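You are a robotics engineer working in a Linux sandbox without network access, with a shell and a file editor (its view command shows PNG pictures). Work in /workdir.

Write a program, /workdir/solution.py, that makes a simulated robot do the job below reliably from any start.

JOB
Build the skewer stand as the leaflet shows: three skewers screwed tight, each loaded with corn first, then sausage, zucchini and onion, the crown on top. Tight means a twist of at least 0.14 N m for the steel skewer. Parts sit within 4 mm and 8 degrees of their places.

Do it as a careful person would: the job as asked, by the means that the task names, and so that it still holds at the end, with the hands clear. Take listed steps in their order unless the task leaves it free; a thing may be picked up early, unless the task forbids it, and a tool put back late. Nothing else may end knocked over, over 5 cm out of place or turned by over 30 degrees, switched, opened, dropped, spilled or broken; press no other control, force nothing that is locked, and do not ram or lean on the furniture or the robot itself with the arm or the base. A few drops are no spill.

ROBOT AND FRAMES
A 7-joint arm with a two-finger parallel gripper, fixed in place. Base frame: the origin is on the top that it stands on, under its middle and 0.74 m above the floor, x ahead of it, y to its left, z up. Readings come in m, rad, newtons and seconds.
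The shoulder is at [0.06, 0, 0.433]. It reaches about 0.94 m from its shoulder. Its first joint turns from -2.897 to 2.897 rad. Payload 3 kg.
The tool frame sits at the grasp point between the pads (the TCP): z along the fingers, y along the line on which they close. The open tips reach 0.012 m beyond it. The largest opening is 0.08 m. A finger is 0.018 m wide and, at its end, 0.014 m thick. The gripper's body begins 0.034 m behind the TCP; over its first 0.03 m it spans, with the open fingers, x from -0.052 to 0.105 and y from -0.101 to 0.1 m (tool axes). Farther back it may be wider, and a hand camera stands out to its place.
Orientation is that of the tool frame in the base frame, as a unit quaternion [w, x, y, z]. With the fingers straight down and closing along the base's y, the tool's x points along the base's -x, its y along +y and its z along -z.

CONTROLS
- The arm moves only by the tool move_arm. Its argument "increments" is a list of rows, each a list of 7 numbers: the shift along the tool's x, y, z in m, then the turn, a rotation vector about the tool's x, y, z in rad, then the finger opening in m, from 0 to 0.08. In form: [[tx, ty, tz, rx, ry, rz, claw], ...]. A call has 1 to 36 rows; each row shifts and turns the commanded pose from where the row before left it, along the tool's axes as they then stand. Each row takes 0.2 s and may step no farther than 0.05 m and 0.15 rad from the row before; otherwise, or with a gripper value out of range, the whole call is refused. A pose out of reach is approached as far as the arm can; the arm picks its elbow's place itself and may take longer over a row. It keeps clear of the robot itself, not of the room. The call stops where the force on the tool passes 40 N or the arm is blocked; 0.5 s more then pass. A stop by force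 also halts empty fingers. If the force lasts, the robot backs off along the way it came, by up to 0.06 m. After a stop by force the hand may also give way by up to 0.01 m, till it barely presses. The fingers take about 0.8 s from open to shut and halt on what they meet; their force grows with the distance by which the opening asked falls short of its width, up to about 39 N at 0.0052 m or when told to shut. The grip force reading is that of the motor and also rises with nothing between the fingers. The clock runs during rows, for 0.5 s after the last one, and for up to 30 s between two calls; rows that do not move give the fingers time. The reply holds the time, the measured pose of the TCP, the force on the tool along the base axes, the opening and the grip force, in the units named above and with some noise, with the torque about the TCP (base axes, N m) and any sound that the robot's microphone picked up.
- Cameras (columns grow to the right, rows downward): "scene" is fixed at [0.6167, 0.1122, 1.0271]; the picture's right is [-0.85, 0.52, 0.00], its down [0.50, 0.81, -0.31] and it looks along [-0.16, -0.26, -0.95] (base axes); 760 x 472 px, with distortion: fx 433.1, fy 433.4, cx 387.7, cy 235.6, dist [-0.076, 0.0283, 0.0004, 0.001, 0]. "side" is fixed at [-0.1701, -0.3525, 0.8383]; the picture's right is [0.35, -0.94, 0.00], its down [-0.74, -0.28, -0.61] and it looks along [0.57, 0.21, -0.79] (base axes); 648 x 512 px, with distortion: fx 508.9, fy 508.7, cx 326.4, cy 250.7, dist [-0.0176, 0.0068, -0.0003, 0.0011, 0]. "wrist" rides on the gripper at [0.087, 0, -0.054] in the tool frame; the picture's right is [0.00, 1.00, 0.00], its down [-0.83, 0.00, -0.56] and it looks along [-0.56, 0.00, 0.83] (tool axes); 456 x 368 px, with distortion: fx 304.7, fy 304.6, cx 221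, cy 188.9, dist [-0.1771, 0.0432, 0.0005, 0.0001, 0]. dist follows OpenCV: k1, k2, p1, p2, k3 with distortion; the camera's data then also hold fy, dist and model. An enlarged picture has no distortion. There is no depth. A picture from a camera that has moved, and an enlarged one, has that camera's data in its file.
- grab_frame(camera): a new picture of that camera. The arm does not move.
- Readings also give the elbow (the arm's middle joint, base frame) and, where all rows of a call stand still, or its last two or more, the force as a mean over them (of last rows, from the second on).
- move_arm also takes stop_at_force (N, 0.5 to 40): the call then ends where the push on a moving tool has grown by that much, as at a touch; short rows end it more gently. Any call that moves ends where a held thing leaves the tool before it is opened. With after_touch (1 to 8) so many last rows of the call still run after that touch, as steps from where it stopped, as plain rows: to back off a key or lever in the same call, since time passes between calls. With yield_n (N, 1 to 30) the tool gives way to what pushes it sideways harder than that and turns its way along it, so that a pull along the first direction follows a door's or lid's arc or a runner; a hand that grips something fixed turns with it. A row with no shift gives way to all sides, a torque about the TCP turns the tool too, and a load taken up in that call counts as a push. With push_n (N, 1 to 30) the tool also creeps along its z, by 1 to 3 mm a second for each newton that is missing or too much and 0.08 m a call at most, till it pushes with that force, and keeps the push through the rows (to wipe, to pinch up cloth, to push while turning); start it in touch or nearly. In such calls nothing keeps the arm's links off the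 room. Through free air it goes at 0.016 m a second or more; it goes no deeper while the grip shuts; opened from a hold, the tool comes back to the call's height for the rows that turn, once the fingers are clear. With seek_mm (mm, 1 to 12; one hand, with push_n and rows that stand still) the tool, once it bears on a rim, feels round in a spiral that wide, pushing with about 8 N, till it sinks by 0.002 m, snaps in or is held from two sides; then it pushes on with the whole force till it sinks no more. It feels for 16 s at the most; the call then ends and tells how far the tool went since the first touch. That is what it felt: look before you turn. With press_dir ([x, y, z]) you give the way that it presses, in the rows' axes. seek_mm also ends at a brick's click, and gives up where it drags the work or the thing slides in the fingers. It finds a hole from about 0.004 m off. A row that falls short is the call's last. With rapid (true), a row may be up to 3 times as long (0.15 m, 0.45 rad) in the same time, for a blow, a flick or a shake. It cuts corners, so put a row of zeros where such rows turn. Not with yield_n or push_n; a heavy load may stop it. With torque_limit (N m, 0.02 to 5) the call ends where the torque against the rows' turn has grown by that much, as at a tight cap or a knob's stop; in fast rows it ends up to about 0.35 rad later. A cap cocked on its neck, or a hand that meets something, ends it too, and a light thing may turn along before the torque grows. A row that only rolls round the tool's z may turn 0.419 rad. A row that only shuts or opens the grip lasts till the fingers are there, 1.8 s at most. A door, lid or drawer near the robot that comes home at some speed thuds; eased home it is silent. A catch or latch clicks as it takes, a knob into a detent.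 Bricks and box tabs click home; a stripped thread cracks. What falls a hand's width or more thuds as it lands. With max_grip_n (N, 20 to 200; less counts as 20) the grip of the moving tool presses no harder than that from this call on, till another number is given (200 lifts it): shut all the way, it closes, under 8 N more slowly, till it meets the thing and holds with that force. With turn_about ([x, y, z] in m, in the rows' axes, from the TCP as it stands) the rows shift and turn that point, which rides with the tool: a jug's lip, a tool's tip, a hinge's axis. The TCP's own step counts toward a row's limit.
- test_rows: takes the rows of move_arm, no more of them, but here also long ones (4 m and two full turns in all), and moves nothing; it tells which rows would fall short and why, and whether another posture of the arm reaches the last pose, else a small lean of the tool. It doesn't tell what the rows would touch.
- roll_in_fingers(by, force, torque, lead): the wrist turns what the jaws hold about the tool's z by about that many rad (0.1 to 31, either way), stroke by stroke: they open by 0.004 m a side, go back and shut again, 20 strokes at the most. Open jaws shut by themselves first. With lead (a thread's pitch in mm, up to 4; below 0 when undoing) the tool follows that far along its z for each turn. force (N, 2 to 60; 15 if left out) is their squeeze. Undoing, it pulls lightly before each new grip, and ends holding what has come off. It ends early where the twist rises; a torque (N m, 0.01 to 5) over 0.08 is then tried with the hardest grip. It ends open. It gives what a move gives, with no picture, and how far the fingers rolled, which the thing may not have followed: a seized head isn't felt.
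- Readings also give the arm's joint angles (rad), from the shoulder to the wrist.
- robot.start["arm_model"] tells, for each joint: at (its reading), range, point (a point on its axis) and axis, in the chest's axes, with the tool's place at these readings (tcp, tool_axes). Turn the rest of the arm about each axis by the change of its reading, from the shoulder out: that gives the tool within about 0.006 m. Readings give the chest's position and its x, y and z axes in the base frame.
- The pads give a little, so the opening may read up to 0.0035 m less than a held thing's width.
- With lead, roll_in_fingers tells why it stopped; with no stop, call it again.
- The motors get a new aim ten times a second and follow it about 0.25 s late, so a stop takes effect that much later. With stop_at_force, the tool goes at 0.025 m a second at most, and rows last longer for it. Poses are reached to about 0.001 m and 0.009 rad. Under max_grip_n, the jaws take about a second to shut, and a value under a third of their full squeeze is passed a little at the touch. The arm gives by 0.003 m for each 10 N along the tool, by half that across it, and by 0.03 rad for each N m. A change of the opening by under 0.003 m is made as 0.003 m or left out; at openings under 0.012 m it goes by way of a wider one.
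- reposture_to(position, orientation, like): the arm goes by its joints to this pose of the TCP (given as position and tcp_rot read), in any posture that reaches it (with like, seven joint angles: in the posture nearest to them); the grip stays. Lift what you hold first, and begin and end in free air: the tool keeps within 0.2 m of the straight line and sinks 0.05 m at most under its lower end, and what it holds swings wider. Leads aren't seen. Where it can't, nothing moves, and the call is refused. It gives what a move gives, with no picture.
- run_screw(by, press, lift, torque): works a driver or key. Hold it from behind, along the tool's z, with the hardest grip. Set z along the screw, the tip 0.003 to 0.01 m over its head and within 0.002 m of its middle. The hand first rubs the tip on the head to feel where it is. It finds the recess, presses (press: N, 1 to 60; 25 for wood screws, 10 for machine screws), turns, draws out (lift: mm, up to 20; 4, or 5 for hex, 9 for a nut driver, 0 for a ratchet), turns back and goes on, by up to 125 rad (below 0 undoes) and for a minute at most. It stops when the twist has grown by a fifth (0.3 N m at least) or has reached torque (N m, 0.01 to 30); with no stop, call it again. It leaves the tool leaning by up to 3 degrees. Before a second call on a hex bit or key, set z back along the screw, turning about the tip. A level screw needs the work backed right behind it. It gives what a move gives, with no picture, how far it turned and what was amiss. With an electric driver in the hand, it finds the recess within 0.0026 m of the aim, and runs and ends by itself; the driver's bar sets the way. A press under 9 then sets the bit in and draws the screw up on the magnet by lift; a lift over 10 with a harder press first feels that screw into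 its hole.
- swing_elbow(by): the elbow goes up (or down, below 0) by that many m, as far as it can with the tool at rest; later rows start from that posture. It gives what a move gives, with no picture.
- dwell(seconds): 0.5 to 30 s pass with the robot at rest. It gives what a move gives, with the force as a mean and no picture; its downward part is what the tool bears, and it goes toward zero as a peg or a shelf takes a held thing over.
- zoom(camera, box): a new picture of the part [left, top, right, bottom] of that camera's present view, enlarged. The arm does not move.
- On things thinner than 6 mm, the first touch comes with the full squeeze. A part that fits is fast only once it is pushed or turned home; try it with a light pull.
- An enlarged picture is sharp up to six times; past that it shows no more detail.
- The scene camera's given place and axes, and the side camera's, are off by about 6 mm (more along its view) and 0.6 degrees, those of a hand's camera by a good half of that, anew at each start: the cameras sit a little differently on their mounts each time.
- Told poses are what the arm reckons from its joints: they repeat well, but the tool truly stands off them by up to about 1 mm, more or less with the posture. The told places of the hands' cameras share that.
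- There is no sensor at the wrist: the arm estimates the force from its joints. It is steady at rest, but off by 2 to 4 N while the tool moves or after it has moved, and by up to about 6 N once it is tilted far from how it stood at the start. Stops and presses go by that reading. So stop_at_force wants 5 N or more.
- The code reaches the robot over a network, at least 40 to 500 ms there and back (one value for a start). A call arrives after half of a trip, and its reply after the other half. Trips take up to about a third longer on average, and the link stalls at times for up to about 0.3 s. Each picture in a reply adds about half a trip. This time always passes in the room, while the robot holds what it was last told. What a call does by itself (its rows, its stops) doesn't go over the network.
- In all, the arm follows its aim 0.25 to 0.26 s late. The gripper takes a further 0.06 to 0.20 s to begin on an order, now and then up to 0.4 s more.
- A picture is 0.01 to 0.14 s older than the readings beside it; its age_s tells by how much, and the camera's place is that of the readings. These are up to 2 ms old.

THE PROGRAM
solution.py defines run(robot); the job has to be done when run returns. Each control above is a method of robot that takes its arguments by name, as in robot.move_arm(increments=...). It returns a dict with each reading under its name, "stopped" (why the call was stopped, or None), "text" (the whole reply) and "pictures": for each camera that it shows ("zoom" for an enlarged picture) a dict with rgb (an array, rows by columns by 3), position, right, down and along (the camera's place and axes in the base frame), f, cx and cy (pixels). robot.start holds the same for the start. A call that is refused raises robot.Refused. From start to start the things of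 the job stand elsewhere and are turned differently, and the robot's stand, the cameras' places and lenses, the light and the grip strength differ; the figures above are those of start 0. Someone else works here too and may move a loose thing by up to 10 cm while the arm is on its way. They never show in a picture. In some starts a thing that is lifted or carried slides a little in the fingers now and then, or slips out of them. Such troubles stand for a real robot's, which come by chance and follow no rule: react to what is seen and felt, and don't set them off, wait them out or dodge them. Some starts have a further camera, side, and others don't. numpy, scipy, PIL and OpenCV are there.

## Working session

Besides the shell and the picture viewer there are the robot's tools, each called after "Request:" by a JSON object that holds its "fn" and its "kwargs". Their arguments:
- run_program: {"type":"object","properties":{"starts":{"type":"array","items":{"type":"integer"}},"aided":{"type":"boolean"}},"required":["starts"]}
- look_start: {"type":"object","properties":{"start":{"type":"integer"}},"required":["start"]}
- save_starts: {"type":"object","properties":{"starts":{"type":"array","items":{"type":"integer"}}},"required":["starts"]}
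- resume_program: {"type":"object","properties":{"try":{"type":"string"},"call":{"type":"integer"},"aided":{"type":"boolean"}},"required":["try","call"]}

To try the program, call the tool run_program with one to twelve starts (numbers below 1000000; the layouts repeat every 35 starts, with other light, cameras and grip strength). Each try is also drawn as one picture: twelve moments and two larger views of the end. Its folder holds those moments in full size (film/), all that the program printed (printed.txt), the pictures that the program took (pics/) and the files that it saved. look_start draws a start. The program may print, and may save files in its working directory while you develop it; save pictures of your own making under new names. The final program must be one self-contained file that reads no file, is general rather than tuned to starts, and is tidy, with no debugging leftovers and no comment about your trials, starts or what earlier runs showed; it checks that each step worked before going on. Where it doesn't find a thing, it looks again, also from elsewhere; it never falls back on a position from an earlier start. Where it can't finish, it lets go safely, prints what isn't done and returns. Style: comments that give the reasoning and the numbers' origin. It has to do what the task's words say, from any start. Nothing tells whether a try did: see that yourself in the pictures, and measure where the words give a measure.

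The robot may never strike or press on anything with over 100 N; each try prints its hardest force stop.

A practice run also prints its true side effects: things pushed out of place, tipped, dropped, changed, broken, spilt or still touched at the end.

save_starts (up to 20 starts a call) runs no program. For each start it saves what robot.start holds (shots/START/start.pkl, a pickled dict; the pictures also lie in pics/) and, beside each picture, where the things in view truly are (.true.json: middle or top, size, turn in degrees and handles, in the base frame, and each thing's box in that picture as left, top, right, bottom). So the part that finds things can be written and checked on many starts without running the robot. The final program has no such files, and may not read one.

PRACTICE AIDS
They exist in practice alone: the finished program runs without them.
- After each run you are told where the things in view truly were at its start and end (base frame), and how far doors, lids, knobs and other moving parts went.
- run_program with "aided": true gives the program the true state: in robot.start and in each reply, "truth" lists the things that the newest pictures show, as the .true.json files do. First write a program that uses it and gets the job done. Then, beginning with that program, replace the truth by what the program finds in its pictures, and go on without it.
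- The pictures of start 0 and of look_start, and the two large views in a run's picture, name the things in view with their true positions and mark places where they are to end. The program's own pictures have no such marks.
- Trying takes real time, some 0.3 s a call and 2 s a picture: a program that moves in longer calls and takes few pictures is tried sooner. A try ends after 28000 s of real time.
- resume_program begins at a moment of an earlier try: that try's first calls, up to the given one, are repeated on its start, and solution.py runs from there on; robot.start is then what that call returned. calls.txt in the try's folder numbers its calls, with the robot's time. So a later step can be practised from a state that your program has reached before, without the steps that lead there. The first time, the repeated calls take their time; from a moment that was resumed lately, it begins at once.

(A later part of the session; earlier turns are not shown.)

```bash
cd /workdir && cat src/f_world.py src/g_arm.py
```

```text
# ---------------------------------------------------------------------------- clearance

SHOULDER = np.array([0.06, 0.0, 0.433])  # from the robot's description
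# Twist is the hand's heading less that of the arm; at 0 the camera is on the robot's side.
# The last joint allows -119 to 209 degrees, of which 14 at each end are kept in reserve.
TWIST_MIDDLE, TWIST_PLAY = np.radians(45), np.radians(150)
PLATE = np.array([[-0.19, -0.13, 0.06], [0.157, 0.217, 0.102]])  # the robot's foot plate
THIRDS = np.array([pose(turn=k * TURN / 3 * UP) for k in range(3)])
AMPLE = 0.03  # any wider gap is as good as this one


class Box:
    """A block in some frame's axes, with its edges rounded by a radius."""

    def __init__(self, low, high, frame=np.eye(4), rounding=0.0):
        self.pose, self.rounding = frame @ pose(np.add(low, high) / 2), rounding
        self.half = (np.subtract(high, low) / 2 - rounding).clip(0)
        self.corners = place(self.pose, np.unique(self.half * list(product((-1, 1), repeat=3)), axis=0))

    def distance_within(self, points):
        """Distance of points given in the block's own axes; below 0 inside."""
        beyond = abs(points) - self.half
        return np.linalg.norm(beyond.clip(0), axis=-1) + beyond.max(-1).clip(max=0) - self.rounding

    def distance(self, points):
        return self.distance_within(place(inverse(self.pose), points))


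def hand_boxes(opening):
    """The hand and wrist in tool axes."""
    boxes = [
        Box((-0.022, -0.102, -0.10), (0.022, 0.102, -0.034), rounding=0.008),  # body
        Box((-0.053, -0.015, -0.083), (-0.02, 0.015, -0.045), rounding=0.003),  # cable socket
        Box((0.02, -0.005, -0.098), (0.085, 0.005, -0.071)),  # camera stalk
        Box((-0.013,) * 3, (0.013,) * 3, pose((0.094, 0, -0.068), (0, -0.597, 0))),  # camera
        Box((-0.044, -0.044, -0.156), (0.044, 0.044, -0.104), rounding=0.026),  # last link
        Box((-0.03, -0.094, -0.145), (0.03, 0, -0.10), rounding=0.02),  # its grip
        Box((-0.007, 0.03, -0.128), (0.007, 0.098, -0.09), rounding=0.007),  # the cable
        Box((-0.046, -0.046, -0.30), (0.046, 0.046, -0.11), rounding=0.046),  # its motor
    ]
    for side in (pose(), pose(turn=np.pi * UP)):
        boxes.append(Box((-0.009, opening / 2, -0.012), (0.009, opening / 2 + 0.014, 0.012), side))
        boxes.append(Box((-0.011, opening / 2, -0.037), (0.011, opening / 2 + 0.027, -0.012), side))
    return boxes


def drums(kind):
    """A part as upright cylinders: the middle of each one's underside, its radius and its height."""
    if kind in FOODS:
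        return [(np.zeros(3), *FOODS[kind][:2])]
    if kind == "skewer":
        return [(np.zeros(3), FOOT_RADIUS, FOOT_HEIGHT), (np.zeros(3), ROD_RADIUS, SKEWER_LENGTH)]
    if kind == "pan":
        return ([(np.zeros(3), PAN_RADIUS, PAN_HEIGHT)]
                + [((HANDLE_END - 0.01, side * (HANDLE_SIDE - 0.01), 0), 0.011, PAN_HEIGHT) for side in (-1, 1)]
                + [(stud, ROD_RADIUS, STUD_TOP) for stud in -circle(STUD_CIRCLE, 0, 3)])
    return ([(np.zeros(3), KNOB_RADIUS, KNOB_TOP)]
            + [(ring, RING_RADIUS, RING_HEIGHT) for ring in circle(STUD_CIRCLE, 0, 3)]
            + [(arm, 0.007, 2 * RING_HEIGHT) for arm in circle(STUD_CIRCLE / 2, 0, 3)])


def part_boxes(kind, frame):
    return [Box((-radius, -radius, 0), (radius, radius, height), frame @ pose(middle), min(radius, height) / 2.5)
            for middle, radius, height in drums(kind)]


@cache
def part_points(kind):
    """Points on a part's surface, 0.012 apart at most, so that no finger fits between."""
    return np.vstack([circle(radius, z, 3 + int(radius / 0.002), middle)
                      for middle, radius, height in drums(kind) for z in line([0], [height], 0.012)[:, 0]])


def hide_part(view, kind, frame):
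    for middle, radius, height in drums(kind):
        view.hide(place(frame, np.vstack([circle(radius + 0.002, z, 12, middle) for z in (-0.001, height + 0.002)])))


class Posture:
    """The arm's posture for each of some tool poses, with the elbow up or swung to the left.

    The lengths are those of the arm's model: 0.327 from shoulder to elbow, 0.393 on to the
    wrist, 0.088 across to the last joint and 0.207 along that to the TCP. The forearm's own
    axis runs 0.212 rad steeper than the line from elbow to wrist.
    """
    UPPER, FORE, STRETCHED = 0.3266, 0.3928, 0.7194

    def __init__(self, tools, swing=0.0):
        axis = tools[:, :3, 2]
        behind = tools[:, :3, 3] - 0.207 * axis
        hinge = left = unit(np.cross(UP, behind - SHOULDER))
        for _ in range(4):
            aside = unit(np.cross(hinge, axis))
            wrist = behind + 0.088 * aside
            span = np.linalg.norm(wrist - SHOULDER, axis=1, keepdims=True)
            out, left = (wrist - SHOULDER) / span, unit(np.cross(UP, wrist - SHOULDER))
            above = np.cos(swing) * np.cross(out, left) + np.sin(swing) * left
            left = np.cross(above, out)
            bend = np.arccos(((span ** 2 + self.FORE ** 2 - self.UPPER ** 2) / (2 * span * self.FORE)).clip(-1, 1))
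            forearm = np.cos(bend + 0.212) * out - np.sin(bend + 0.212) * above
            # Where forearm and tool are nearly in line, the elbow gives way instead of the hinge.
            across = np.cross(forearm, axis)
            hinge = unit(across * np.sign(dot(across, left)) + 0.25 * left)
        elbow = wrist - self.FORE * (np.cos(bend) * out - np.sin(bend) * above)
        self.wrist, self.span = wrist, span[:, 0]
        self.wrist_bend = np.arctan2(dot(np.cross(forearm, axis), hinge), dot(forearm, axis))[:, 0]
        self.twist = np.arctan2(-dot(tools[:, :3, 0], hinge), dot(tools[:, :3, 0], aside))[:, 0]
        balls = [(wrist - back * forearm + side * hinge, 0.05)  # the forearm bulges to the left
                 for back in (0, 0.08, 0.16) for side in (0, 0.04, 0.08)]
        balls += [(wrist - back * forearm, 0.065) for back in (0.24, 0.32)]
        balls += [(elbow + side * left, 0.07) for side in (-0.05, 0.05)]
        self.balls = np.stack([centre for centre, _ in balls], 1)
        self.radii = np.array([radius for _, radius in balls])

    def possible(self):
        """Whether the joints allow each pose: their ranges in the model, less a margin."""
        return ((self.span > 0.222) & (self.span < self.STRETCHED - 0.003) & (self.wrist_bend > -0.45)
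                & (abs(wrap(self.twist - TWIST_MIDDLE)) < TWIST_PLAY))


class Room:
    """What stands fast: blocks, and points on the thin things that could poke the hand's flat sides."""

    def __init__(self, corner, leaflet, board):
        self.corner, self.frames = corner, (leaflet, board)
        slope = pose((LEAFLET_FOOT, 0, 0), (0, -LEAFLET_LEAN, 0))
        length = LEAFLET_TOP / np.cos(LEAFLET_LEAN)
        self.card = Box((-0.006, LEAFLET_FROM, 0), (0, LEAFLET_TO, length), leaflet @ slope)
        self.prop = Box((-0.13, LEAFLET_FROM + OVERHANG, 0), (0, LEAFLET_TO - OVERHANG, length), leaflet @ slope)
        self.board, self.plate = Box(*BOARD, board), Box(*PLATE)
        self.fixtures = [
            Box((-1, -1, -1), (2, 0, 2), corner),  # side wall
            Box((-1, -1, -1), (-0.005, 2, 2), corner),  # back wall
            Box((-1, 0.3, 0.23), (0.03, 2, 2), corner),  # its window frame
            self.card, self.prop,
            Box((-0.13, WORK_WIDTH, 0), (0, 2, length), corner @ slope),  # the other leaflet
            Box((0, WORK_WIDTH, 0), (0.52, 2, 0.13), corner),  # the jars
        ]
        self.robot = [self.plate, Box((-0.085, -0.085, -0.43), (0.085, 0.085, 0.1), pose(SHOULDER), 0.085)]
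        rim = self.plate.corners[[1, 3, 7, 5, 1]]
        inward = line([0], [OVERHANG], 0.01)[:, 0]
        ends = product([-0.002], [*LEAFLET_FROM + inward, *LEAFLET_TO - inward], line([0], [length], 0.01)[:, 0])
        self.points = np.vstack([place(leaflet @ slope, list(ends))]
                                + [line(a, b, 0.012) - drop * UP for a, b in zip(rim, rim[1:]) for drop in (0, 0.04)])

    def distance(self, points, blocks=None):
        return np.min([block.distance(points) for block in blocks or self.fixtures + self.robot], 0)

    def headroom(self, points):
        """How far points are above the table or the cutting board."""
        return np.minimum(points[..., 2], self.board.distance(points))

    def past_board(self, points):
        """How far points lie beyond the board's edge, seen from above; below 0 on the board."""
        return (abs(place(inverse(self.board.pose), points)) - self.board.half)[..., :2].max(-1)

    def flat(self, frame):
        """A part's pose, laid flat on the table or the board."""
        height = BOARD_HEIGHT * (self.past_board(frame[:3, 3]) < 0)
        return pose((*frame[:2, 3], height), heading(frame[:3, 0]) * UP)

    def rests(self, kind, frame):
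        """How a part seen about here may lie, the likeliest first: flat, or propped on the board's edge."""
        spot, found = frame[:3, 3] * [1, 1, 0], [self.flat(frame)]
        local, half, beyond = place(inverse(self.board.pose), spot) * [1, 1, 0], self.board.half, self.past_board(spot)
        if kind in FOODS and -0.005 < beyond < FOODS[kind].radius + 0.015:
            radius, height = FOODS[kind][:2]
            outward = self.board.pose[:3, :3] @ unit((local - local.clip(0.01 - half, half - 0.01)) * [1, 1, 0])
            # Propped up, its top face lies about 0.007 farther out than its underside.
            lean = np.arctan(BOARD_HEIGHT / (radius + np.clip(beyond - 0.007, 0, radius)))
            propped = pose(spot + np.sin(lean) * (radius * UP - height * outward), lean * np.cross(UP, outward))
            found.insert(0 if 0.004 < beyond < radius + 0.003 else 1, propped)
        return found

    def in_line(self, eye, point):
        """Whether neither the leaflet nor the plate lies between an eye and a point."""
        return self.distance(line(eye, point, 0.005), [self.card, self.prop, self.plate]).min() > 0

    def on_table(self, point, margin=0.0):
        x, y, _ = place(inverse(self.corner), point)
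        return margin < x < TABLE_DEPTH - margin and margin < y < WORK_WIDTH - margin

    def clearance(self, tools, boxes, points):
        """For each tool pose, the least gap from arm and boxes to the room or these points."""
        gap = least_over_corners(self.distance, tools, boxes)
        points = np.vstack([points, self.points])
        tall = cKDTree(points[points[:, 2] > PLATE[1, 2] + 0.001])
        for swing in (-0.15, 0.3):  # on the way down the elbow drifts, mostly to the left
            arm = Posture(tools, swing)
            to_arm = np.minimum(self.distance(arm.balls, self.fixtures), tall.query(arm.balls)[0]) - arm.radii
            gap = np.minimum(gap, to_arm.min(1))
        tree = cKDTree(points)
        for box in boxes:
            # Only points that could narrow the gap count, and none where the hand is deep in something.
            frames = tools @ box.pose
            reach = (np.linalg.norm(box.half) + box.rounding + gap.clip(0, AMPLE)) * (gap > -0.01)
            near = tree.query_ball_point(frames[:, :3, 3], reach, return_sorted=False)
            owner = np.repeat(np.arange(len(tools)), [len(some) for some in near])
            offset = points[np.fromiter(chain(*near), int)] - frames[owner, :3, 3]
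            np.minimum.at(gap, owner, box.distance_within(np.einsum("ni,nij->nj", offset, frames[owner, :3, :3])))
        return np.minimum(gap, AMPLE)


def least_over_corners(distance, tools, boxes):
    """For each tool pose, the least of a distance over the rounded corners of these boxes."""
    corners = np.vstack([box.corners for box in boxes])
    rounding = np.concatenate([np.full(len(box.corners), box.rounding) for box in boxes])
    return (distance(corners @ tools[:, :3, :3].transpose(0, 2, 1) + tools[:, None, :3, 3]) - rounding).min(1)


# ---------------------------------------------------------------------------- the arm

FINGERS_DOWN = pose(turn=np.diag([-1.0, 1.0, -1.0]))
TOUCH = 6.0  # N; the force reading wanders by up to 4 N in motion


def bearing(point):
    return heading(point - SHOULDER)


def hand_pose(position, twist, pitch=0.0):
    """Fingers down; with a pitch above 0 the hand leans away from its camera."""
    position = np.asarray(position, float)
    return pose(position, (bearing(position) + twist) * UP) @ FINGERS_DOWN @ pose(turn=(0, pitch, 0))


def polar(tool):
    """A tool pose as bearing, radius, height, twist and lean (two numbers)."""
    position, turn = tool[:3, 3], (tool @ FINGERS_DOWN)[:3, :3]
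    _, _, z, w = Rotation.from_matrix(turn).as_quat()
    yaw = 2 * np.arctan2(z, w)
    lean = rotation_vector(pose(turn=-yaw * UP)[:3, :3] @ turn)
    twist = wrap(yaw - bearing(position) - TWIST_MIDDLE) + TWIST_MIDDLE
    return np.array([bearing(position), apart(position, SHOULDER), position[2], twist, *lean[:2]])


def from_polar(numbers):
    angle, radius, height, twist, *lean = numbers
    position = SHOULDER * [1, 1, 0] + radius * level(angle) + height * UP
    return pose(position, (angle + twist) * UP) @ pose(turn=(*lean, 0)) @ FINGERS_DOWN


def arc(start, end):
    """Poses from one to another, round the shoulder and within the last joint's range."""
    a, b = polar(start), polar(end)
    change = b - a
    length = np.linalg.norm([change[0] * max(a[1], b[1]), change[1], change[2]])
    angle = abs(change[0] + change[3]) + np.linalg.norm(change[4:])
    count = int(np.ceil(max(length / 0.045, angle / 0.135, 1e-9)))
    return [from_polar(a + change * k / count) for k in range(1, count + 1)]


def straight(start, end):
    shift, turn = end[:3, 3] - start[:3, 3], rotation_vector(end @ inverse(start))
    count = int(np.ceil(max(np.linalg.norm(shift) / 0.049, np.linalg.norm(turn) / 0.148, 1e-9)))
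    return [pose(start[:3, 3] + shift * k / count, pose(turn=turn * k / count)[:3, :3] @ start[:3, :3])
            for k in range(1, count + 1)]


class Arm:
    """Moves are worked out from the measured pose, so that errors do not add up."""

    def __init__(self, robot):
        self.robot, self.reading = robot, robot.start
        self.opening = min(robot.start["opening"], 0.08)

    @property
    def tool(self):
        w, x, y, z = self.reading["tcp_rot"]
        return pose(self.reading["position"], Rotation.from_quat([x, y, z, w]).as_matrix())

    def rows(self, poses, start=None, openings=None):
        """The robot rounds each row to four decimals, so each row makes up for those before it."""
        reached, rows = self.tool if start is None else start, []
        for goal, opening in zip(poses, openings or repeat(self.opening)):
            step = inverse(reached) @ goal
            row = np.r_[step[:3, 3], rotation_vector(step), opening].round(4)
            reached = reached @ pose(row[:3], row[3:6])
            rows.append(row.tolist())
        return rows

    def send(self, rows, **options):
        """Run rows; returns whether they ran to their end."""
        for first in range(0, len(rows), 36):
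            self.reading = self.robot.move_arm(increments=rows[first:first + 36], **options)
            if self.reading["stopped"]:
                return False
        return True

    def still(self, count):
        return [[0.0] * 6 + [float(self.opening)]] * count

    def follow(self, poses, rest=0, **options):
        """Go through these poses in steps that a row allows, then stand for some rows."""
        steps = [step for a, b in zip([self.tool, *poses], poses) for step in straight(a, b)]
        return self.send(self.rows(steps) + self.still(rest), **options)

    def steer(self, point, target, steps):
        """Sink by 0.001 at a time, bringing a point of the tool over a target.

        The joints stick and slip by about 0.001 of the tool's way, so corrections at rest
        only hunt to and fro. In steady small steps the arm follows to 0.0002.
        """
        for count in range(steps):
            off = (target - place(self.tool, point)) * [1, 1, 0]
            if count and np.linalg.norm(off) < 0.0003:
                break
            self.follow([shifted(self.tool, (0.7 if count else 1) * off - 0.001 * UP)])

    def sink(self, depth, gently=0.0):
        """Go straight down till something is touched; over the first part in steps of 0.001."""
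        stops = [*np.arange(0.001, min(gently, depth), 0.001), depth]
        return self.follow([shifted(self.tool, -stop * UP) for stop in stops], stop_at_force=TOUCH)

    def grip(self, opening, **options):
        self.opening = opening
        self.send(self.still(1), **options)

    def reaches(self, poses):
        """Ask the robot whether it can follow these poses."""
        picks = np.unique(np.linspace(0, len(poses) - 1, 36).astype(int))
        reply = self.robot.test_rows(increments=self.rows([poses[k] for k in picks]))
        return "every row is in reach" in reply["text"]

    def lift_elbow(self):
        """The arm picks its elbow's place itself, but the plans reckon with an elbow that is up."""
        out = unit(Posture(self.tool[None]).wrist[0] - SHOULDER)
        left, elbow = unit(np.cross(UP, out)), self.reading["elbow"] - SHOULDER
        if abs(np.arctan2(elbow @ left, elbow @ np.cross(out, left))) > 0.2:
            self.reading = self.robot.swing_elbow(by=0.1)

    def swing_to(self, goal):
        """Go by the joints into the posture with the elbow straight above the forearm.

        On long sweeps by rows the elbow drifts aside, towards the post of the robot's stand.
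        """
        x, y, z, w = map(float, Rotation.from_matrix(goal[:3, :3]).as_quat())
        angle, _, _, twist, _, _ = map(float, polar(goal))
        self.reading = self.robot.reposture_to(
            position=[float(value) for value in goal[:3, 3]], orientation=[w, x, y, z],
            like=[angle, -0.4, 0.0, 2.3, 0.0, 1.5, -twist])
        self.send(self.still(1))
```

```bash
cd /workdir && cat src/h_plan.py
```

```text
# ---------------------------------------------------------------------------- planning

SEATED, THREAD_START = 0.014, 0.017  # underside of a skewer that is screwed home, or only set on
TIPS = SEATED + SKEWER_LENGTH
NEEDED = {"skewer": 3, **{kind: 3 for kind in FOODS}, "crown": 1}
LEVELS = dict(zip(NEEDED, np.cumsum([SEATED, FOOT_HEIGHT, *(food.height for food in FOODS.values())])))
HOVER = 0.21  # with the TCP this high, the fingers pass 0.028 over the tips
NEAR = 0.045  # the last look is taken this far before a grip
ABOVE = 0.008  # a held part is lined up this far over what it goes on
RELEASE = 0.012  # the fingers open this much wider than a part to let it go
ENOUGH, LEAST = 0.012, 0.002  # a gap that covers all errors of the plan, and the least that is tried
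REGRIP = 0.008  # what it costs, weighed as lost gap, to set a part down and take it anew
# Height of the TCP over a part's underside, and the width held there. The fingertips stay
# 0.004 over the table; a skewer's tip stays 0.015 short of the hand's body.
GRIPS = {"skewer": (0.136, 2 * ROD_RADIUS), "crown": (0.025, 2 * KNOB_RADIUS),
         **{kind: (0.016, 2 * food.radius) for kind, food in FOODS.items()}}
YAWS = np.array([pose(turn=angle * UP) for angle in np.radians(np.arange(0, 360, 7.5))])
SURE = 0.6  # belief in a part: one close look at a real one gives about this, a false one far less
# A plan's path runs from its goal back up; its work is the turn or the pull that is made there.
Plan = namedtuple("Plan", "merit gap path opening work", defaults=[None])
Route = namedtuple("Route", "gap path")


class Part:
    """A part and its pose: in the base frame, or in tool axes while it is held."""

    def __init__(self, kind, frame, belief=1.0):
        self.kind, self.pose, self.belief = kind, frame, belief
        self.seen_from = np.inf  # the distance of the look that gave the pose
        self.misses = 0  # how often the hand has come for it in vain

    @property
    def spot(self):
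        return self.pose[:3, 3]


def backed(tools, directions, distance):
    result = np.array(tools)
    result[..., :3, 3] += directions * distance
    return result


def ways_out(tools, aside=None):
    """Paths from these poses up to HOVER: along the fingers, straight up, outward, or aside."""
    along, up = -tools[:, :3, 2], np.broadcast_to(UP, (len(tools), 3))
    outward = unit(UP + unit((tools[:, :3, 3] - SHOULDER) * [1, 1, 0]))
    ways = [(along, along), (along, up), (up, up), (along, outward)]
    if aside is not None:
        ways.append((unit(aside + 0.5 * up), unit(aside + 3 * up)))
    paths = []
    for first, then in ways:
        near = backed(tools, first, NEAR)
        top = backed(near, then, (HOVER - near[:, 2, 3:]).clip(0) / then[:, 2:])
        stops = [tools + (near - tools) * share for share in (0, 0.5, 1)]
        paths.append(np.stack(stops + [near + (top - near) * share for share in (0.25, 0.5, 0.75, 1)], 1))
    return np.concatenate(paths)


def descents(tools, drop):
    """Upright paths of this length that end in these poses."""
    return np.stack([backed(tools, UP, rise) for rise in np.linspace(0, drop, 2 + int(drop / 0.03))], 1)


def turn_between(tools, other):
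    return Rotation.from_matrix(tools[:, :3, :3] @ other[:3, :3].T).magnitude()


def best_first(plans):
    return sorted((plan for plan in plans if plan.gap > LEAST), key=lambda plan: -plan.merit)


class Layout:
    """What is known to be where, and the ways for the hand between it."""

    def __init__(self, room, pan=None):
        self.room, self.pan = room, pan
        self.loose = []
        self.order = (0, 1, 2)  # the studs in the order of work, in thirds of a turn from the handle's opposite
        self.stacks = [[], [], []]  # the kinds on each stud, from the bottom up; the crown counts to the last
        self.bumps = []  # tool poses at which the arm met something that no plan foresaw

    def stud(self, index, height=0.0):
        return self.pan @ pose(STUD_CIRCLE * level(np.pi + self.order[index] * TURN / 3) + height * UP)

    def home(self, kind, index):
        """Where a part belongs on the stand."""
        return self.pan @ pose(LEVELS[kind] * UP, np.pi * UP) if kind == "crown" else self.stud(index, LEVELS[kind])

    def built(self, without=None):
        """The parts on the stand, but for those on the stud of that number."""
        return [Part(kind, self.home(kind, index))
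                for index, stack in enumerate(self.stacks) if index != without for kind in stack]

    def missing(self, kind):
        return NEEDED[kind] - sum(stack.count(kind) for stack in self.stacks)

    def likely(self):
        """The loose parts that are sure, and as many doubtful ones as are still missing."""
        parts = []
        for kind in NEEDED:
            missing = self.missing(kind)
            known = sorted((part for part in self.loose if part.kind == kind), key=lambda part: -part.belief)
            parts += [part for rank, part in enumerate(known) if rank < missing or missing and part.belief >= SURE]
        return parts

    def points(self, without=None):
        """Points on everything but one loose part, or but what is on the stud of that number."""
        parts = self.likely()
        if isinstance(without, Part):  # whatever else is thought to be in its very place is a mistake
            parts = [part for part in parts if apart(part.spot, without.spot) > 0.02]
        parts += [] if self.pan is None else [Part("pan", self.pan), *self.built(without)]
        return np.vstack([np.zeros((0, 3))] + [place(part.pose, part_points(part.kind)) for part in parts])

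    def gaps(self, paths, opening, held=None, without=None, joints=True):
        """The least gap along each path; -1 where the table or, if asked, the joints forbid it."""
        hand, count = hand_boxes(opening), paths.shape[1]
        free = least_over_corners(self.room.headroom, paths[:, 0], hand) > 0.0015
        if joints:
            free &= Posture(paths.reshape(-1, 4, 4)).possible().reshape(-1, count).all(1)
        gaps, points = np.where(free, AMPLE, -1.0), self.points(without)
        boxes = hand + (part_boxes(held.kind, held.pose) if held else [])
        for tools in (paths[:, :1], paths[:, 1:]):  # most paths fail at their goal already
            live = gaps > 0
            if tools[live].size:
                least = self.room.clearance(tools[live].reshape(-1, 4, 4), boxes, points).reshape(live.sum(), -1).min(1)
                gaps[live] = np.minimum(gaps[live], least)
        return gaps

    def merits(self, paths, gaps):
        """How good paths are. A gap counts in full up to ENOUGH; all else is weighed as lost gap."""
        arm, ends = Posture(paths[:, 0]), paths[:, 0]
        merit = np.minimum(gaps, ENOUGH) + 0.1 * gaps
        merit -= 0.003 * ramp(abs(wrap(arm.twist - TWIST_MIDDLE)), TWIST_PLAY - 0.5, TWIST_PLAY)
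        merit -= 0.006 * (ramp(arm.span, 0.69, arm.STRETCHED) + ramp(arm.span, 0.26, 0.22))
        # A folded arm, or a wrist that is nearly straight, makes the elbow swing far aside.
        merit -= 0.003 * ramp(arm.span, 0.34, 0.22) + 0.003 * ramp(arm.wrist_bend, 0.6, 0.0)
        for bump in self.bumps:
            merit -= 0.01 * ramp(apart(ends[:, :3, 3], bump[:3, 3]), 0.1, 0.05) * ramp(turn_between(ends, bump), 0.8, 0)
        return merit

    def ranked(self, paths, opening, cost, like, **options):
        """The best plans for these paths. Between equals, little turning from like wins."""
        gaps = self.gaps(paths, opening, **options)
        merit = self.merits(paths, gaps) - cost - 0.0003 * turn_between(paths[:, 0], like)
        return [Plan(merit[k], gaps[k], paths[k], opening) for k in np.argsort(-merit)[:6]]

    def plan_take(self, part, like, puts=None):
        """Ways to grip a part, best first; puts gives the ways to put on a part that is held so.

        The hand leans only as far as it must: for reach, or to clear a wall or the robot.
        A slice at the very end of the reach is taken a little high and short of its middle.
        """
        height, width = GRIPS[part.kind]
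        opening, found = min(width + 0.018, 0.08), []
        # On the skewers the fingers must stand between the crown's arms: the camera is over one, or opposite.
        turns, yaws = (YAWS[:9:8], THIRDS) if part.kind == "crown" else (YAWS[:1], YAWS)
        for lean in (0, 0.15, 0.3, 0.45, 0.6, 0.75):
            if any(plan.merit > ENOUGH + 0.001 - 0.008 * lean for plan in found):
                break
            spots = [(0, 0)] + ([(0, 0.004), (0.004, 0.004)] if part.kind in FOODS else [])
            for turn, pitch, (short, high) in product(turns, {lean, -min(lean, 0.45)}, spots):
                rise = 0 if part.kind == "skewer" else max(high, 0.006 * np.sin(lean))
                grip = turn @ pose((short, 0, height + rise)) @ FINGERS_DOWN @ pose(turn=(0, pitch, 0))
                cost = 0.008 * lean + 0.5 * (short + high)
                if puts:
                    later = [plan.merit for plan in puts(Part(part.kind, inverse(grip)))]
                    cost += np.clip(ENOUGH - max(later, default=-1), 0, REGRIP)
                found += self.ranked(ways_out(part.pose @ yaws @ grip), opening, cost, like, without=part)
        return best_first(found)

    def best_pull(self, part, like):
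        """The shift along the table that makes a slice easiest to grip; None if none makes it easier."""
        def ease(shift):
            moved, trial = Part(part.kind, shifted(part.pose, shift)), copy(self)
            trial.loose = [moved if other is part else other for other in self.loose]
            plans = trial.plan_take(moved, like)
            return max([plan.merit for plan in plans], default=-1) - 0.03 * np.linalg.norm(shift)

        others, pulls = cKDTree(self.points(part)), []
        for length, angle in product((0.03, 0.06, 0.09), bearing(part.spot) + np.radians(np.arange(90, 271, 22.5))):
            rims = np.vstack([circle(FOODS[part.kind].radius, 0.005, 16, part.spot + share * length * level(angle))
                              for share in (0.4, 0.7, 1)])
            level_way = np.ptp(self.room.headroom(rims)) < 0.001
            if level_way and min(others.query(rims)[0].min(), self.room.distance(rims).min()) > 0.008:
                pulls.append(length * level(angle))
        eases = [ease(pull) for pull in pulls]
        return pulls[np.argmax(eases)] if max(eases, default=-1) > ease(np.zeros(3)) + 0.003 else None

    def plan_drag(self, part, pull, like):
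        """Ways to pull a slice out of a nook with the corner of one fingertip in its hole, best first.

        The other finger leads, so the hand's wide body stays 0.04 farther out than for a grip.
        Rolled by 0.1 the corner dips by over 0.001, and the leading finger clears the board.
        """
        found, yaws = [], np.concatenate([YAWS @ pose(turn=k * TURN / len(YAWS) / 3 * UP) for k in range(3)])
        for side, roll, pitch in product((-1, 1), (0.1, 0.2), (-0.3, -0.2, -0.14, 0.14, 0.2, 0.3)):
            hand = pose(turn=(0, pitch, 0)) @ pose((-np.copysign(0.009, pitch), side * 0.04, 0.012)) @ FINGERS_DOWN
            strokes = np.stack([
                shifted(part.pose, share * pull) @ yaws
                @ pose((top_of(part.kind) - 0.001) * UP, (-side * np.interp(share, (0, 1 / 3), (roll, 0.1)), 0, 0)) @ hand
                for share in np.linspace(0, 1, 7)], 1)
            strokes = strokes[side * strokes[:, -1, :3, 1] @ unit(pull) > 0.5]
            after = np.concatenate([strokes, descents(strokes[:, -1], 0.1)], 1)
            gaps = self.gaps(after.reshape(-1, 1, 4, 4), 0.08, without=part).reshape(len(after), -1).min(1)
            for k in [k for k in np.argsort(-gaps)[:12] if gaps[k] > LEAST]:
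                cost = 0.008 * (roll + abs(abs(pitch) - 0.2)) + max(ENOUGH - gaps[k], 0)
                found += [plan._replace(work=inverse(strokes[k, 0]) @ strokes[k]) for plan in self.ranked(
                    ways_out(strokes[k, :1], unit(pull)), 0.08, cost, like, without=part)]
        return best_first(found)

    def adapted(self, plan, planned, part):
        """A plan to take a part, moved to the part's newest pose; None if it is no longer good there."""
        middle = GRIPS[part.kind][0] * UP
        turn = rotation_vector(part.pose @ inverse(planned))
        if part.kind != "crown":
            turn = np.cross(planned[:3, 2], part.pose[:3, 2])
        change = pose(place(part.pose, middle), turn) @ pose(-place(planned, middle))
        path = change @ plan.path
        gap = self.gaps(path[None], plan.opening, without=part)[0]
        good = gap > max(LEAST, min(plan.gap, ENOUGH) - 0.004) and np.linalg.norm(turn) < 0.1
        return plan._replace(gap=gap, path=path) if good and apart(part.spot, planned[:3, 3]) < 0.02 else None

    def plan_put(self, held, goal, entry, like, **options):
        """Ways to lower a held part straight down to a goal, from just over the height entry."""
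        tools = goal @ (THIRDS if held.kind == "crown" else YAWS) @ inverse(held.pose)
        paths = descents(tools, entry + ABOVE - goal[2, 3])
        # With the camera over the stand, the stacks would hide the pan's outline.
        inward = unit((self.pan - goal)[:3, 3] * [1, 1, 0]) * (held.kind != "crown")
        cost = 0.002 * (tools[:, :3, 0] @ inward).clip(0)
        return best_first(self.ranked(paths, GRIPS[held.kind][1] + RELEASE, cost, like, **options))

    def plan_load(self, held, index, like):
        """Ways to thread a slice on a skewer, till the tip is 0.01 short of the hand's body.

        The crown is brought right down, unless the hand has to lean too far for that.
        """
        if held.kind == "crown":
            home = self.home("crown", index)
            return self.plan_put(held, home, TIPS, like) or self.plan_put(held, shifted(home, 0.015 * UP), TIPS, like)
        depth = 0.024 + inverse(held.pose)[2, 3]
        return self.plan_put(held, self.stud(index, TIPS - depth), TIPS, like, without=index)

    def plan_turn(self, index, grip, drop, opening, sweeps):
        """Ways to come down by drop to a grip (in a stud's axes) and turn clockwise about the stud.

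        Of the sweeps given (as steps of YAWS), a longer one wins if there is room for it.
        """
        paths = descents(self.stud(index) @ YAWS[::-1] @ grip, drop)
        gaps = self.gaps(paths, opening, without=index)
        ease = self.merits(paths, gaps)
        found = []
        for sweep in sweeps:
            least_gap, least_ease = (np.min([np.roll(values, -k) for k in range(sweep + 1)], 0)
                                     for values in (gaps, ease))
            first, angle = least_ease.argmax(), sweep * TURN / len(YAWS)
            found.append(Plan(least_ease[first] + 0.003 * np.log(angle), least_gap[first], paths[first], opening, angle))
        return found

    def plan_strokes(self, index, held=None):
        """Ways to spin a skewer down by its rod, best first: one that is held, or that is on its stud."""
        if held and tilt(held.pose) < np.pi - 0.65:
            return []  # the fingers would hide its foot from the camera
        height = GRIPS["skewer"][0]
        grips = [inverse(held.pose)] if held else [
            pose(height * UP) @ FINGERS_DOWN @ pose(turn=(0, pitch, 0)) for pitch in (0, 0.3, 0.45, 0.6)]
        drop = STUD_TOP + ABOVE - THREAD_START if held else HOVER - height - THREAD_START
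        return best_first([one for grip in grips for one in self.plan_turn(
            index, pose(THREAD_START * UP) @ grip, drop, 0.02, range(8, 37, 4))])

    def plan_tighten(self, index):
        """Ways to grip a skewer's foot and turn it by up to 15 degrees, best first.

        The hand leans by 32 degrees, so that the rod passes in front of its body, and by 7
        degrees to either side, so that it passes beside the camera's stalk.
        """
        found = []
        for side in (-1, 1):
            turn = Rotation.align_vectors([UP, (1, 0, 0)], [unit(np.array([0.62, 0.14 * side, -1])), (1, 0, 0)],
                                          weights=[np.inf, 1])[0].as_matrix()
            grip = pose(0.025 * UP, turn) @ pose((-0.003, 0, -0.009))
            found += self.plan_turn(index, grip, HOVER - 0.025, 0.04, [2])
        return best_first(found)

    def best_order(self):
        """The order of the studs in which the hand has most room to reach each foot between the skewers before."""
        def least_gap(order, index):
            trial = Layout(self.room, self.pan)
            trial.order, trial.stacks = order, [["skewer"]] * index
            return max((plan.gap for plan in trial.plan_tighten(index)), default=-1)
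        return max(permutations(range(3)), key=lambda order: min(least_gap(order, index) for index in range(3)))

    def route(self, start, goal, opening, held=None):
        """Poses from one place over the table to another: the lowest arc with room to spare."""
        a, b = polar(start), polar(goal)
        hang = max(0.012, GRIPS[held.kind][0]) if held else 0.012
        ends = self.gaps(np.array([[start], [goal]]), opening, held, joints=False)
        best_gap, best = -np.inf, None
        for height, (inner, outer), upright in product(
                (TIPS + hang + 0.025, 0.29, 0.35, 0.43), ((0, 1), (0.36, 0.6), (0.38, 0.42)), (1, 0)):
            vias = [from_polar([angle, np.clip(radius, inner, outer), max(z, height), twist, *np.multiply(lean, upright)])
                    for angle, radius, z, twist, *lean in (a, b)]
            legs = arc(start, vias[0]), arc(*vias) + arc(vias[1], goal)
            # Wherever the hand is, it must get away: the first leg need only get no nearer to anything.
            first, rest = (self.gaps(np.array(leg)[:, None], opening, held, joints=leg is legs[1]).min() for leg in legs)
            gap, path = min(rest, first + max(0, 2 * LEAST - ends[0])), legs[0] + legs[1]
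            if gap > best_gap + 0.001:
                best_gap, best = gap, path
            if gap >= max(min(0.025, *(ends - 0.001)), 2 * LEAST):
                break
        return Route(best_gap, best)

    def vantage(self, point, used):
        """A pose from which the camera sees a place well, away from the eyes used before."""
        tools = np.array([
            hand_pose(SHOULDER * [1, 1, 0] + radius * level(bearing(point) + aside) + height * UP, twist, pitch)
            for aside, radius, height, twist, pitch in product(
                (-0.3, 0, 0.3), (0.33, 0.42, 0.51, 0.6), (0.24, 0.31), TURN / 4 * np.arange(-1, 3), (0, 0.3, 0.55))])
        # The camera's place and axis in the tool frame, from the robot's description.
        eyes, axes = tools[:, :3] @ (0.087, 0, -0.054, 1), tools[:, :3, :3] @ (-0.56, 0, 0.83)
        sight = unit(point - eyes)
        cost = np.linalg.norm(point - eyes, axis=1) + 0.8 * (1 - dot(sight, axes)[:, 0]) + 0.6 * (1 + sight[:, 2])
        cost += sum(0.2 * ramp(np.linalg.norm(eyes - eye, axis=1), 0.15, 0.0) for eye in used)
        gaps = self.gaps(tools[:, None], 0.08)
        return next((tools[k] for k in np.argsort(cost) if gaps[k] > 0.025 and self.room.in_line(eyes[k], point)), None)

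    def free_places(self, kind, near):
        """Level places with room for a part and the fingers, nearest first. Steel shows only on wood."""
        places = plan_grid(SHOULDER, 0.6, 0.03, 0.0).reshape(-1, 3)
        places = places[ramp(apart(places, SHOULDER), 0.36, 0.56) % 1 > 0]
        places = places[[self.room.on_table(one, 0.1) for one in places]]
        beyond = self.room.past_board(places)
        places[beyond < 0, 2] = BOARD_HEIGHT
        room = np.minimum(cKDTree(self.points()[:, :2]).query(places[:, :2])[0], self.room.distance(places) - 0.06)
        room = np.minimum(room, (abs(beyond) if kind in FOODS else beyond) + 0.01)
        room[apart(places, self.pan[:3, 3]) < PAN_RADIUS] = 0
        return places[np.argsort(0.05 * apart(places, near) - np.minimum(room, 0.08))]
```

```bash
cd /workdir && cat src/i_scout.py
```

```text
# ---------------------------------------------------------------------------- finding things


# How far the hand camera may sit from its told place, by the robot's description.
SEAT_DOUBT = np.array([0.003, 0.003, 0.007, 0.006, 0.006, 0.006])


class Setback(Exception):
    """A step went wrong in a way that another try may mend."""


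def top_of(kind):
    """Height of the face by which a part is known."""
    return FOODS[kind].height if kind in FOODS else {"skewer": FOOT_HEIGHT, "crown": KNOB_TOP}[kind]


class Scout:
    """Finds the room, the pan and the parts, and keeps track of them."""

    def __init__(self, robot):
        self.robot, self.arm, self.camera = robot, Arm(robot), Camera(robot.start)
        self.layout, self.held, self.surveyed = None, None, False
        self.way_out = []  # poses from the present work up to where the hand may travel

    def look(self):
        picture = self.robot.grab_frame(camera="wrist")["pictures"]["wrist"]
        return View(picture, self.camera, self.arm.reading["opening"])

    def move(self, poses, **options):
        if not self.arm.follow(list(poses), **options):
            if self.layout:
                self.layout.bumps.append(self.arm.tool)
            raise Setback(self.arm.reading["stopped"])

    def travel(self, goal):
        route = self.layout.route(self.arm.tool, goal, self.arm.reading["opening"], self.held)
        if route.gap < LEAST:
            raise Setback("there is no clear way")
        self.move(route.path, rest=2)
        self.arm.lift_elbow()

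    def withdraw(self):
        """Go up by the way that was planned, from its nearest pose on."""
        way, self.way_out = list(self.way_out), []
        if way:
            nearest = np.argmin([np.linalg.norm(tool[:3, 3] - self.arm.tool[:3, 3]) for tool in way])
            self.move(way[min(nearest + 1, len(way) - 1):])

    def unwind(self):
        """While the upper arm stands upright, its two turning joints may wind up against each other."""
        if abs(self.arm.reading["joint angles"][2]) > 1.0:
            angle, _, _, twist, _, _ = polar(self.arm.tool)
            self.travel(from_polar([angle, 0.4, 0.36, twist, 0, 0]))
            self.arm.swing_to(from_polar([angle, 0.4, 0.36, np.clip(twist, -0.5, 1.0), 0, 0]))

    def survey(self):
        """Look all round from high up, where nothing stands, then closer where needed."""
        self.camera = Camera(self.robot.start)
        angle, _, _, twist, _, _ = polar(self.arm.tool)
        self.move(arc(self.arm.tool, from_polar([angle, 0.36, 0.42, twist, 0, 0])))
        views = []
        for angle in np.linspace(1, -1, 7) * np.copysign(TURN / 4, angle):
            self.arm.swing_to(hand_pose(SHOULDER * [1, 1, 0] + 0.35 * level(angle) + 0.48 * UP, 0, 0.33))
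            views.append(self.look())
        self.camera.wood = wood_colour(views)
        self.layout = Layout(find_room(views))
        self.find_pan(views)
        around = self.circle_pan(HOVER)
        self.fit_pan(around, SEAT_DOUBT)
        views += around
        self.layout.room = find_room(views)
        for view in views:
            self.notice(view)
        self.search(NEEDED)
        self.fit_pan(around + self.circle_pan(0.1), SEAT_DOUBT)
        self.camera.doubt, self.layout.order, self.surveyed = 0.002, self.layout.best_order(), True

    def places_to_search(self, first):
        """Each look covers about 0.4 by 0.5 m, so these overlap. A second round looks from elsewhere."""
        grid = place(self.layout.room.corner, list(product((0.15, 0.4, 0.65), (0.15, 0.45, 0.72), [0.0])))
        grid = grid[self.layout.room.distance(grid) > 0]
        return [*first, *sorted(grid, key=lambda point: apart(point, first[0] if first else self.layout.room.corner[:3, 3]))] * 2

    def looks_round(self, first=()):
        eyes = []
        for point in self.places_to_search(first):
            tool = self.layout.vantage(point, eyes)
            if tool is not None and self.layout.route(self.arm.tool, tool, 0.08, self.held).gap > LEAST:
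                self.travel(tool)
                view = self.look()
                eyes.append(view.eye)
                yield view

    def find_pan(self, views):
        room = self.layout.room
        for batch in chain([views], ([view] for view in self.looks_round())):
            found = [one for view in batch for one in spot(view, "pan", *view.footprint(), least=0.4)
                     if room.on_table(one.pose[:3, 3], 0.05) and room.in_line(view.eye, one.pose[:3, 3])]
            if found:
                self.layout.pan = max(found, key=lambda one: one.score).pose
                return
        raise Setback("the pan is nowhere to be seen")

    def circle_pan(self, height, count=4, hidden=True):
        """Views of the pan from up to four sides; the arm cannot hold the hand upright nearer than 0.33."""
        middle = self.layout.pan[:3, 3]
        middle = middle + max(0, 0.33 - apart(middle, SHOULDER)) * level(bearing(middle))
        twists = sorted((-1.0, 0.3, 1.6, 2.9), key=lambda twist: abs(twist - polar(self.arm.tool)[3]))[:count]
        views = []
        for twist in sorted(twists, reverse=bool(polar(self.arm.tool)[3] > np.mean(twists))):
            top = max(height, HOVER)
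            path = descents(hand_pose(middle + height * UP, twist)[None], top - height)
            if self.layout.gaps(path, 0.08, self.held)[0] > ENOUGH:
                self.travel(path[0, -1])
                self.way_out = path[0]
                self.move(path[0, :1], rest=2)
                views.append(self.hide_known(self.look()) if hidden else self.look())
                self.withdraw()
        return views

    def fit_pan(self, views, seat_doubt=np.zeros(6)):
        """Measure the pan in several views. The camera's true seat is the one with which they agree."""
        if not views:
            raise Setback("the hand cannot get over the pan")
        pan = self.layout.pan
        for doubt, reach, share in ((0.004, 0.015, 1), (0.0013, 0.003, 0.6)):
            pan, support, _ = fit(pan_shape, pan, views, (doubt, doubt, 0, 0, 0, 10 * doubt), reach, share * seat_doubt)
        if support < 0.65:
            raise Setback("the pan is not where it was")
        self.layout.pan = pan

    def follow_pan(self):
        """The pan is loose: measure it anew after work on it, and search for it if it has gone."""
        height = HOVER + (GRIPS[self.held.kind][0] if self.held else 0)
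        views = self.circle_pan(height, 2)
        try:
            self.fit_pan(views)
        except Setback:
            self.find_pan([self.look()])
            self.fit_pan(self.circle_pan(height))

    def watch_pan(self, view):
        """The hand must not go down beside a stand that someone has moved."""
        middle = self.layout.pan[:3, 3]
        if any(apart(one.pose[:3, 3], middle) > 0.015 for one in spot(view, "pan", middle, 0.22, least=0.5)[:1]):
            raise Setback("the pan is not where it was")

    def hide_known(self, view):
        """Leave what stands on the pan and what the hand holds out of a view."""
        for part in self.layout.built() + ([Part(self.held.kind, view.tool @ self.held.pose)] if self.held else []):
            hide_part(view, part.kind, part.pose)
        return view

    def plain_sight(self, view, part):
        """Whether a view must show a part, if that is where it is thought to be."""
        top = place(part.pose, top_of(part.kind) * UP)
        return (view.tones(circle(0.028, 0, 12, top)).seen.all() and unit(view.eye - top) @ part.pose[:3, 2] > 0.75
                and self.layout.room.in_line(view.eye, top))

    def plausible(self, view, kind, top):
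        """Whether a loose part can be where a view shows the like of its top."""
        room = self.layout.room
        if kind == "skewer":  # the crown's rings and the board's corners look like a foot
            if (any(apart(top, crown.spot) < STUD_CIRCLE + 0.008 for crown in self.sure_of("crown"))
                    or room.board.distance(top * [1, 1, 0]) < 0.005):
                return False
        return room.on_table(top, 0.01) and room.in_line(view.eye, top) and apart(top, self.layout.pan[:3, 3]) > PAN_RADIUS

    def notice(self, view):
        """Bring the list of loose parts up to date with a view; a near one counts more than a far one."""
        layout = self.layout
        self.hide_known(view)
        # The corn's pale core looks like a zucchini, so corn goes first where two kinds are seen in one place.
        found = sorted(((one.score + (kind == "corn"), kind, one) for kind in NEEDED
                        for one in spot(view, kind, *view.footprint())), key=lambda entry: -entry[0])
        confirmed = []
        for _, kind, one in found:
            top = place(one.pose, top_of(kind) * UP)
            if not self.plausible(view, kind, top) or any(apart(top, other.spot) < 0.02 for other in confirmed):
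                continue
            there = [old for old in layout.loose if apart(old.spot, top) < 0.02]
            if kind == "zucchini" and any(old.kind == "corn" for old in there):
                confirmed += [old for old in there if old.kind == "corn"]
                continue
            part = next((old for old in there if old.kind == kind), None)
            if part is None:
                part = Part(kind, one.pose, 0.0)
                layout.loose.append(part)
            distance = np.linalg.norm(view.eye - top)
            if distance < part.seen_from or (distance < 0.4 and apart(part.spot, top) > 0.008):
                part.pose, part.seen_from = layout.room.rests(kind, one.pose)[0], distance
            gain = 1.5 * (one.score - 0.3) * ramp(distance, 1.1, 0.4)
            for other in {part, *there}:
                other.belief = min(1.0, other.belief + (gain if other is part else -gain))
            confirmed.append(part)
        for part in layout.loose:
            if part not in confirmed and self.plain_sight(view, part):
                part.belief -= 0.6 * ramp(np.linalg.norm(view.eye - part.spot), 0.7, 0.35)
        layout.loose = [part for part in layout.loose if part.belief > 0]

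    def sure_of(self, kind):
        return [part for part in self.layout.loose if part.kind == kind and part.belief >= SURE and part.misses < 2]

    def search(self, wanted, first=()):
        """Look round till so many loose parts of each kind are known; returns whether they are."""
        def complete():
            return all(len(self.sure_of(kind)) >= count for kind, count in wanted.items())

        doubtful = [part.spot for part in self.layout.likely() if part.kind in wanted and part.belief < SURE]
        for view in [] if complete() else self.looks_round([*first, *doubtful]):
            self.notice(view)
            if complete():
                break
        return complete()

    def locate(self, part, views):
        """Measure a part's pose exactly; returns whether the last view bears it out."""
        lean, yaw = 0.08 * (part.kind in FOODS), 0.05 * (part.kind == "crown")
        rise = 0.002 * (part.kind in FOODS)
        top = pose(place(part.pose, top_of(part.kind) * UP), part.pose[:3, :3])
        guesses = self.layout.room.rests(part.kind, top) + [part.pose]
        found = max((fit(SHAPES[part.kind], guess, views, (0.003, 0.003, rise, lean, lean, yaw), 0.01)
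                     for guess in guesses), key=lambda one: one.support)
        if tilt(found.pose) < 0.07:
            flat = self.layout.room.flat(found.pose)
            found = fit(SHAPES[part.kind], flat, views, (0.0015, 0.0015, 0, 0, 0, yaw / 4), 0.003)
        last = fit(SHAPES[part.kind], found.pose, views[-1:], np.zeros(6), 0.0)
        if last.support < 0.45 or last.count < 24:
            return False
        part.pose, part.seen_from = found.pose, 0.0
        return True

    def in_place(self, part):
        """Whether a part on the stand is seen within 0.004 of its place, from here or from another side."""
        def seen(view):
            found = fit(SHAPES[part.kind], part.pose, [view], (0.0006, 0.0006, 0.004, 0.02, 0.02, 0), 0.004)
            return found.support > 0.6 and found.count >= 24 and abs(found.pose - part.pose)[2, 3] < 0.004
        return seen(self.look()) or any(map(seen, self.circle_pan(HOVER + 0.03, hidden=False)))

    def locate_pan(self, view):
        """Measure the pan anew in a view taken from where the hand is about to work."""
        found = fit(pan_shape, self.layout.pan, [self.hide_known(view)], (0.001, 0.001, 0, 0, 0, 0.005), 0.003)
        if found.count >= 40 and found.support < 0.5:
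            raise Setback("the pan is not where it was")
        if found.count >= 40:
            self.layout.pan = found.pose
```

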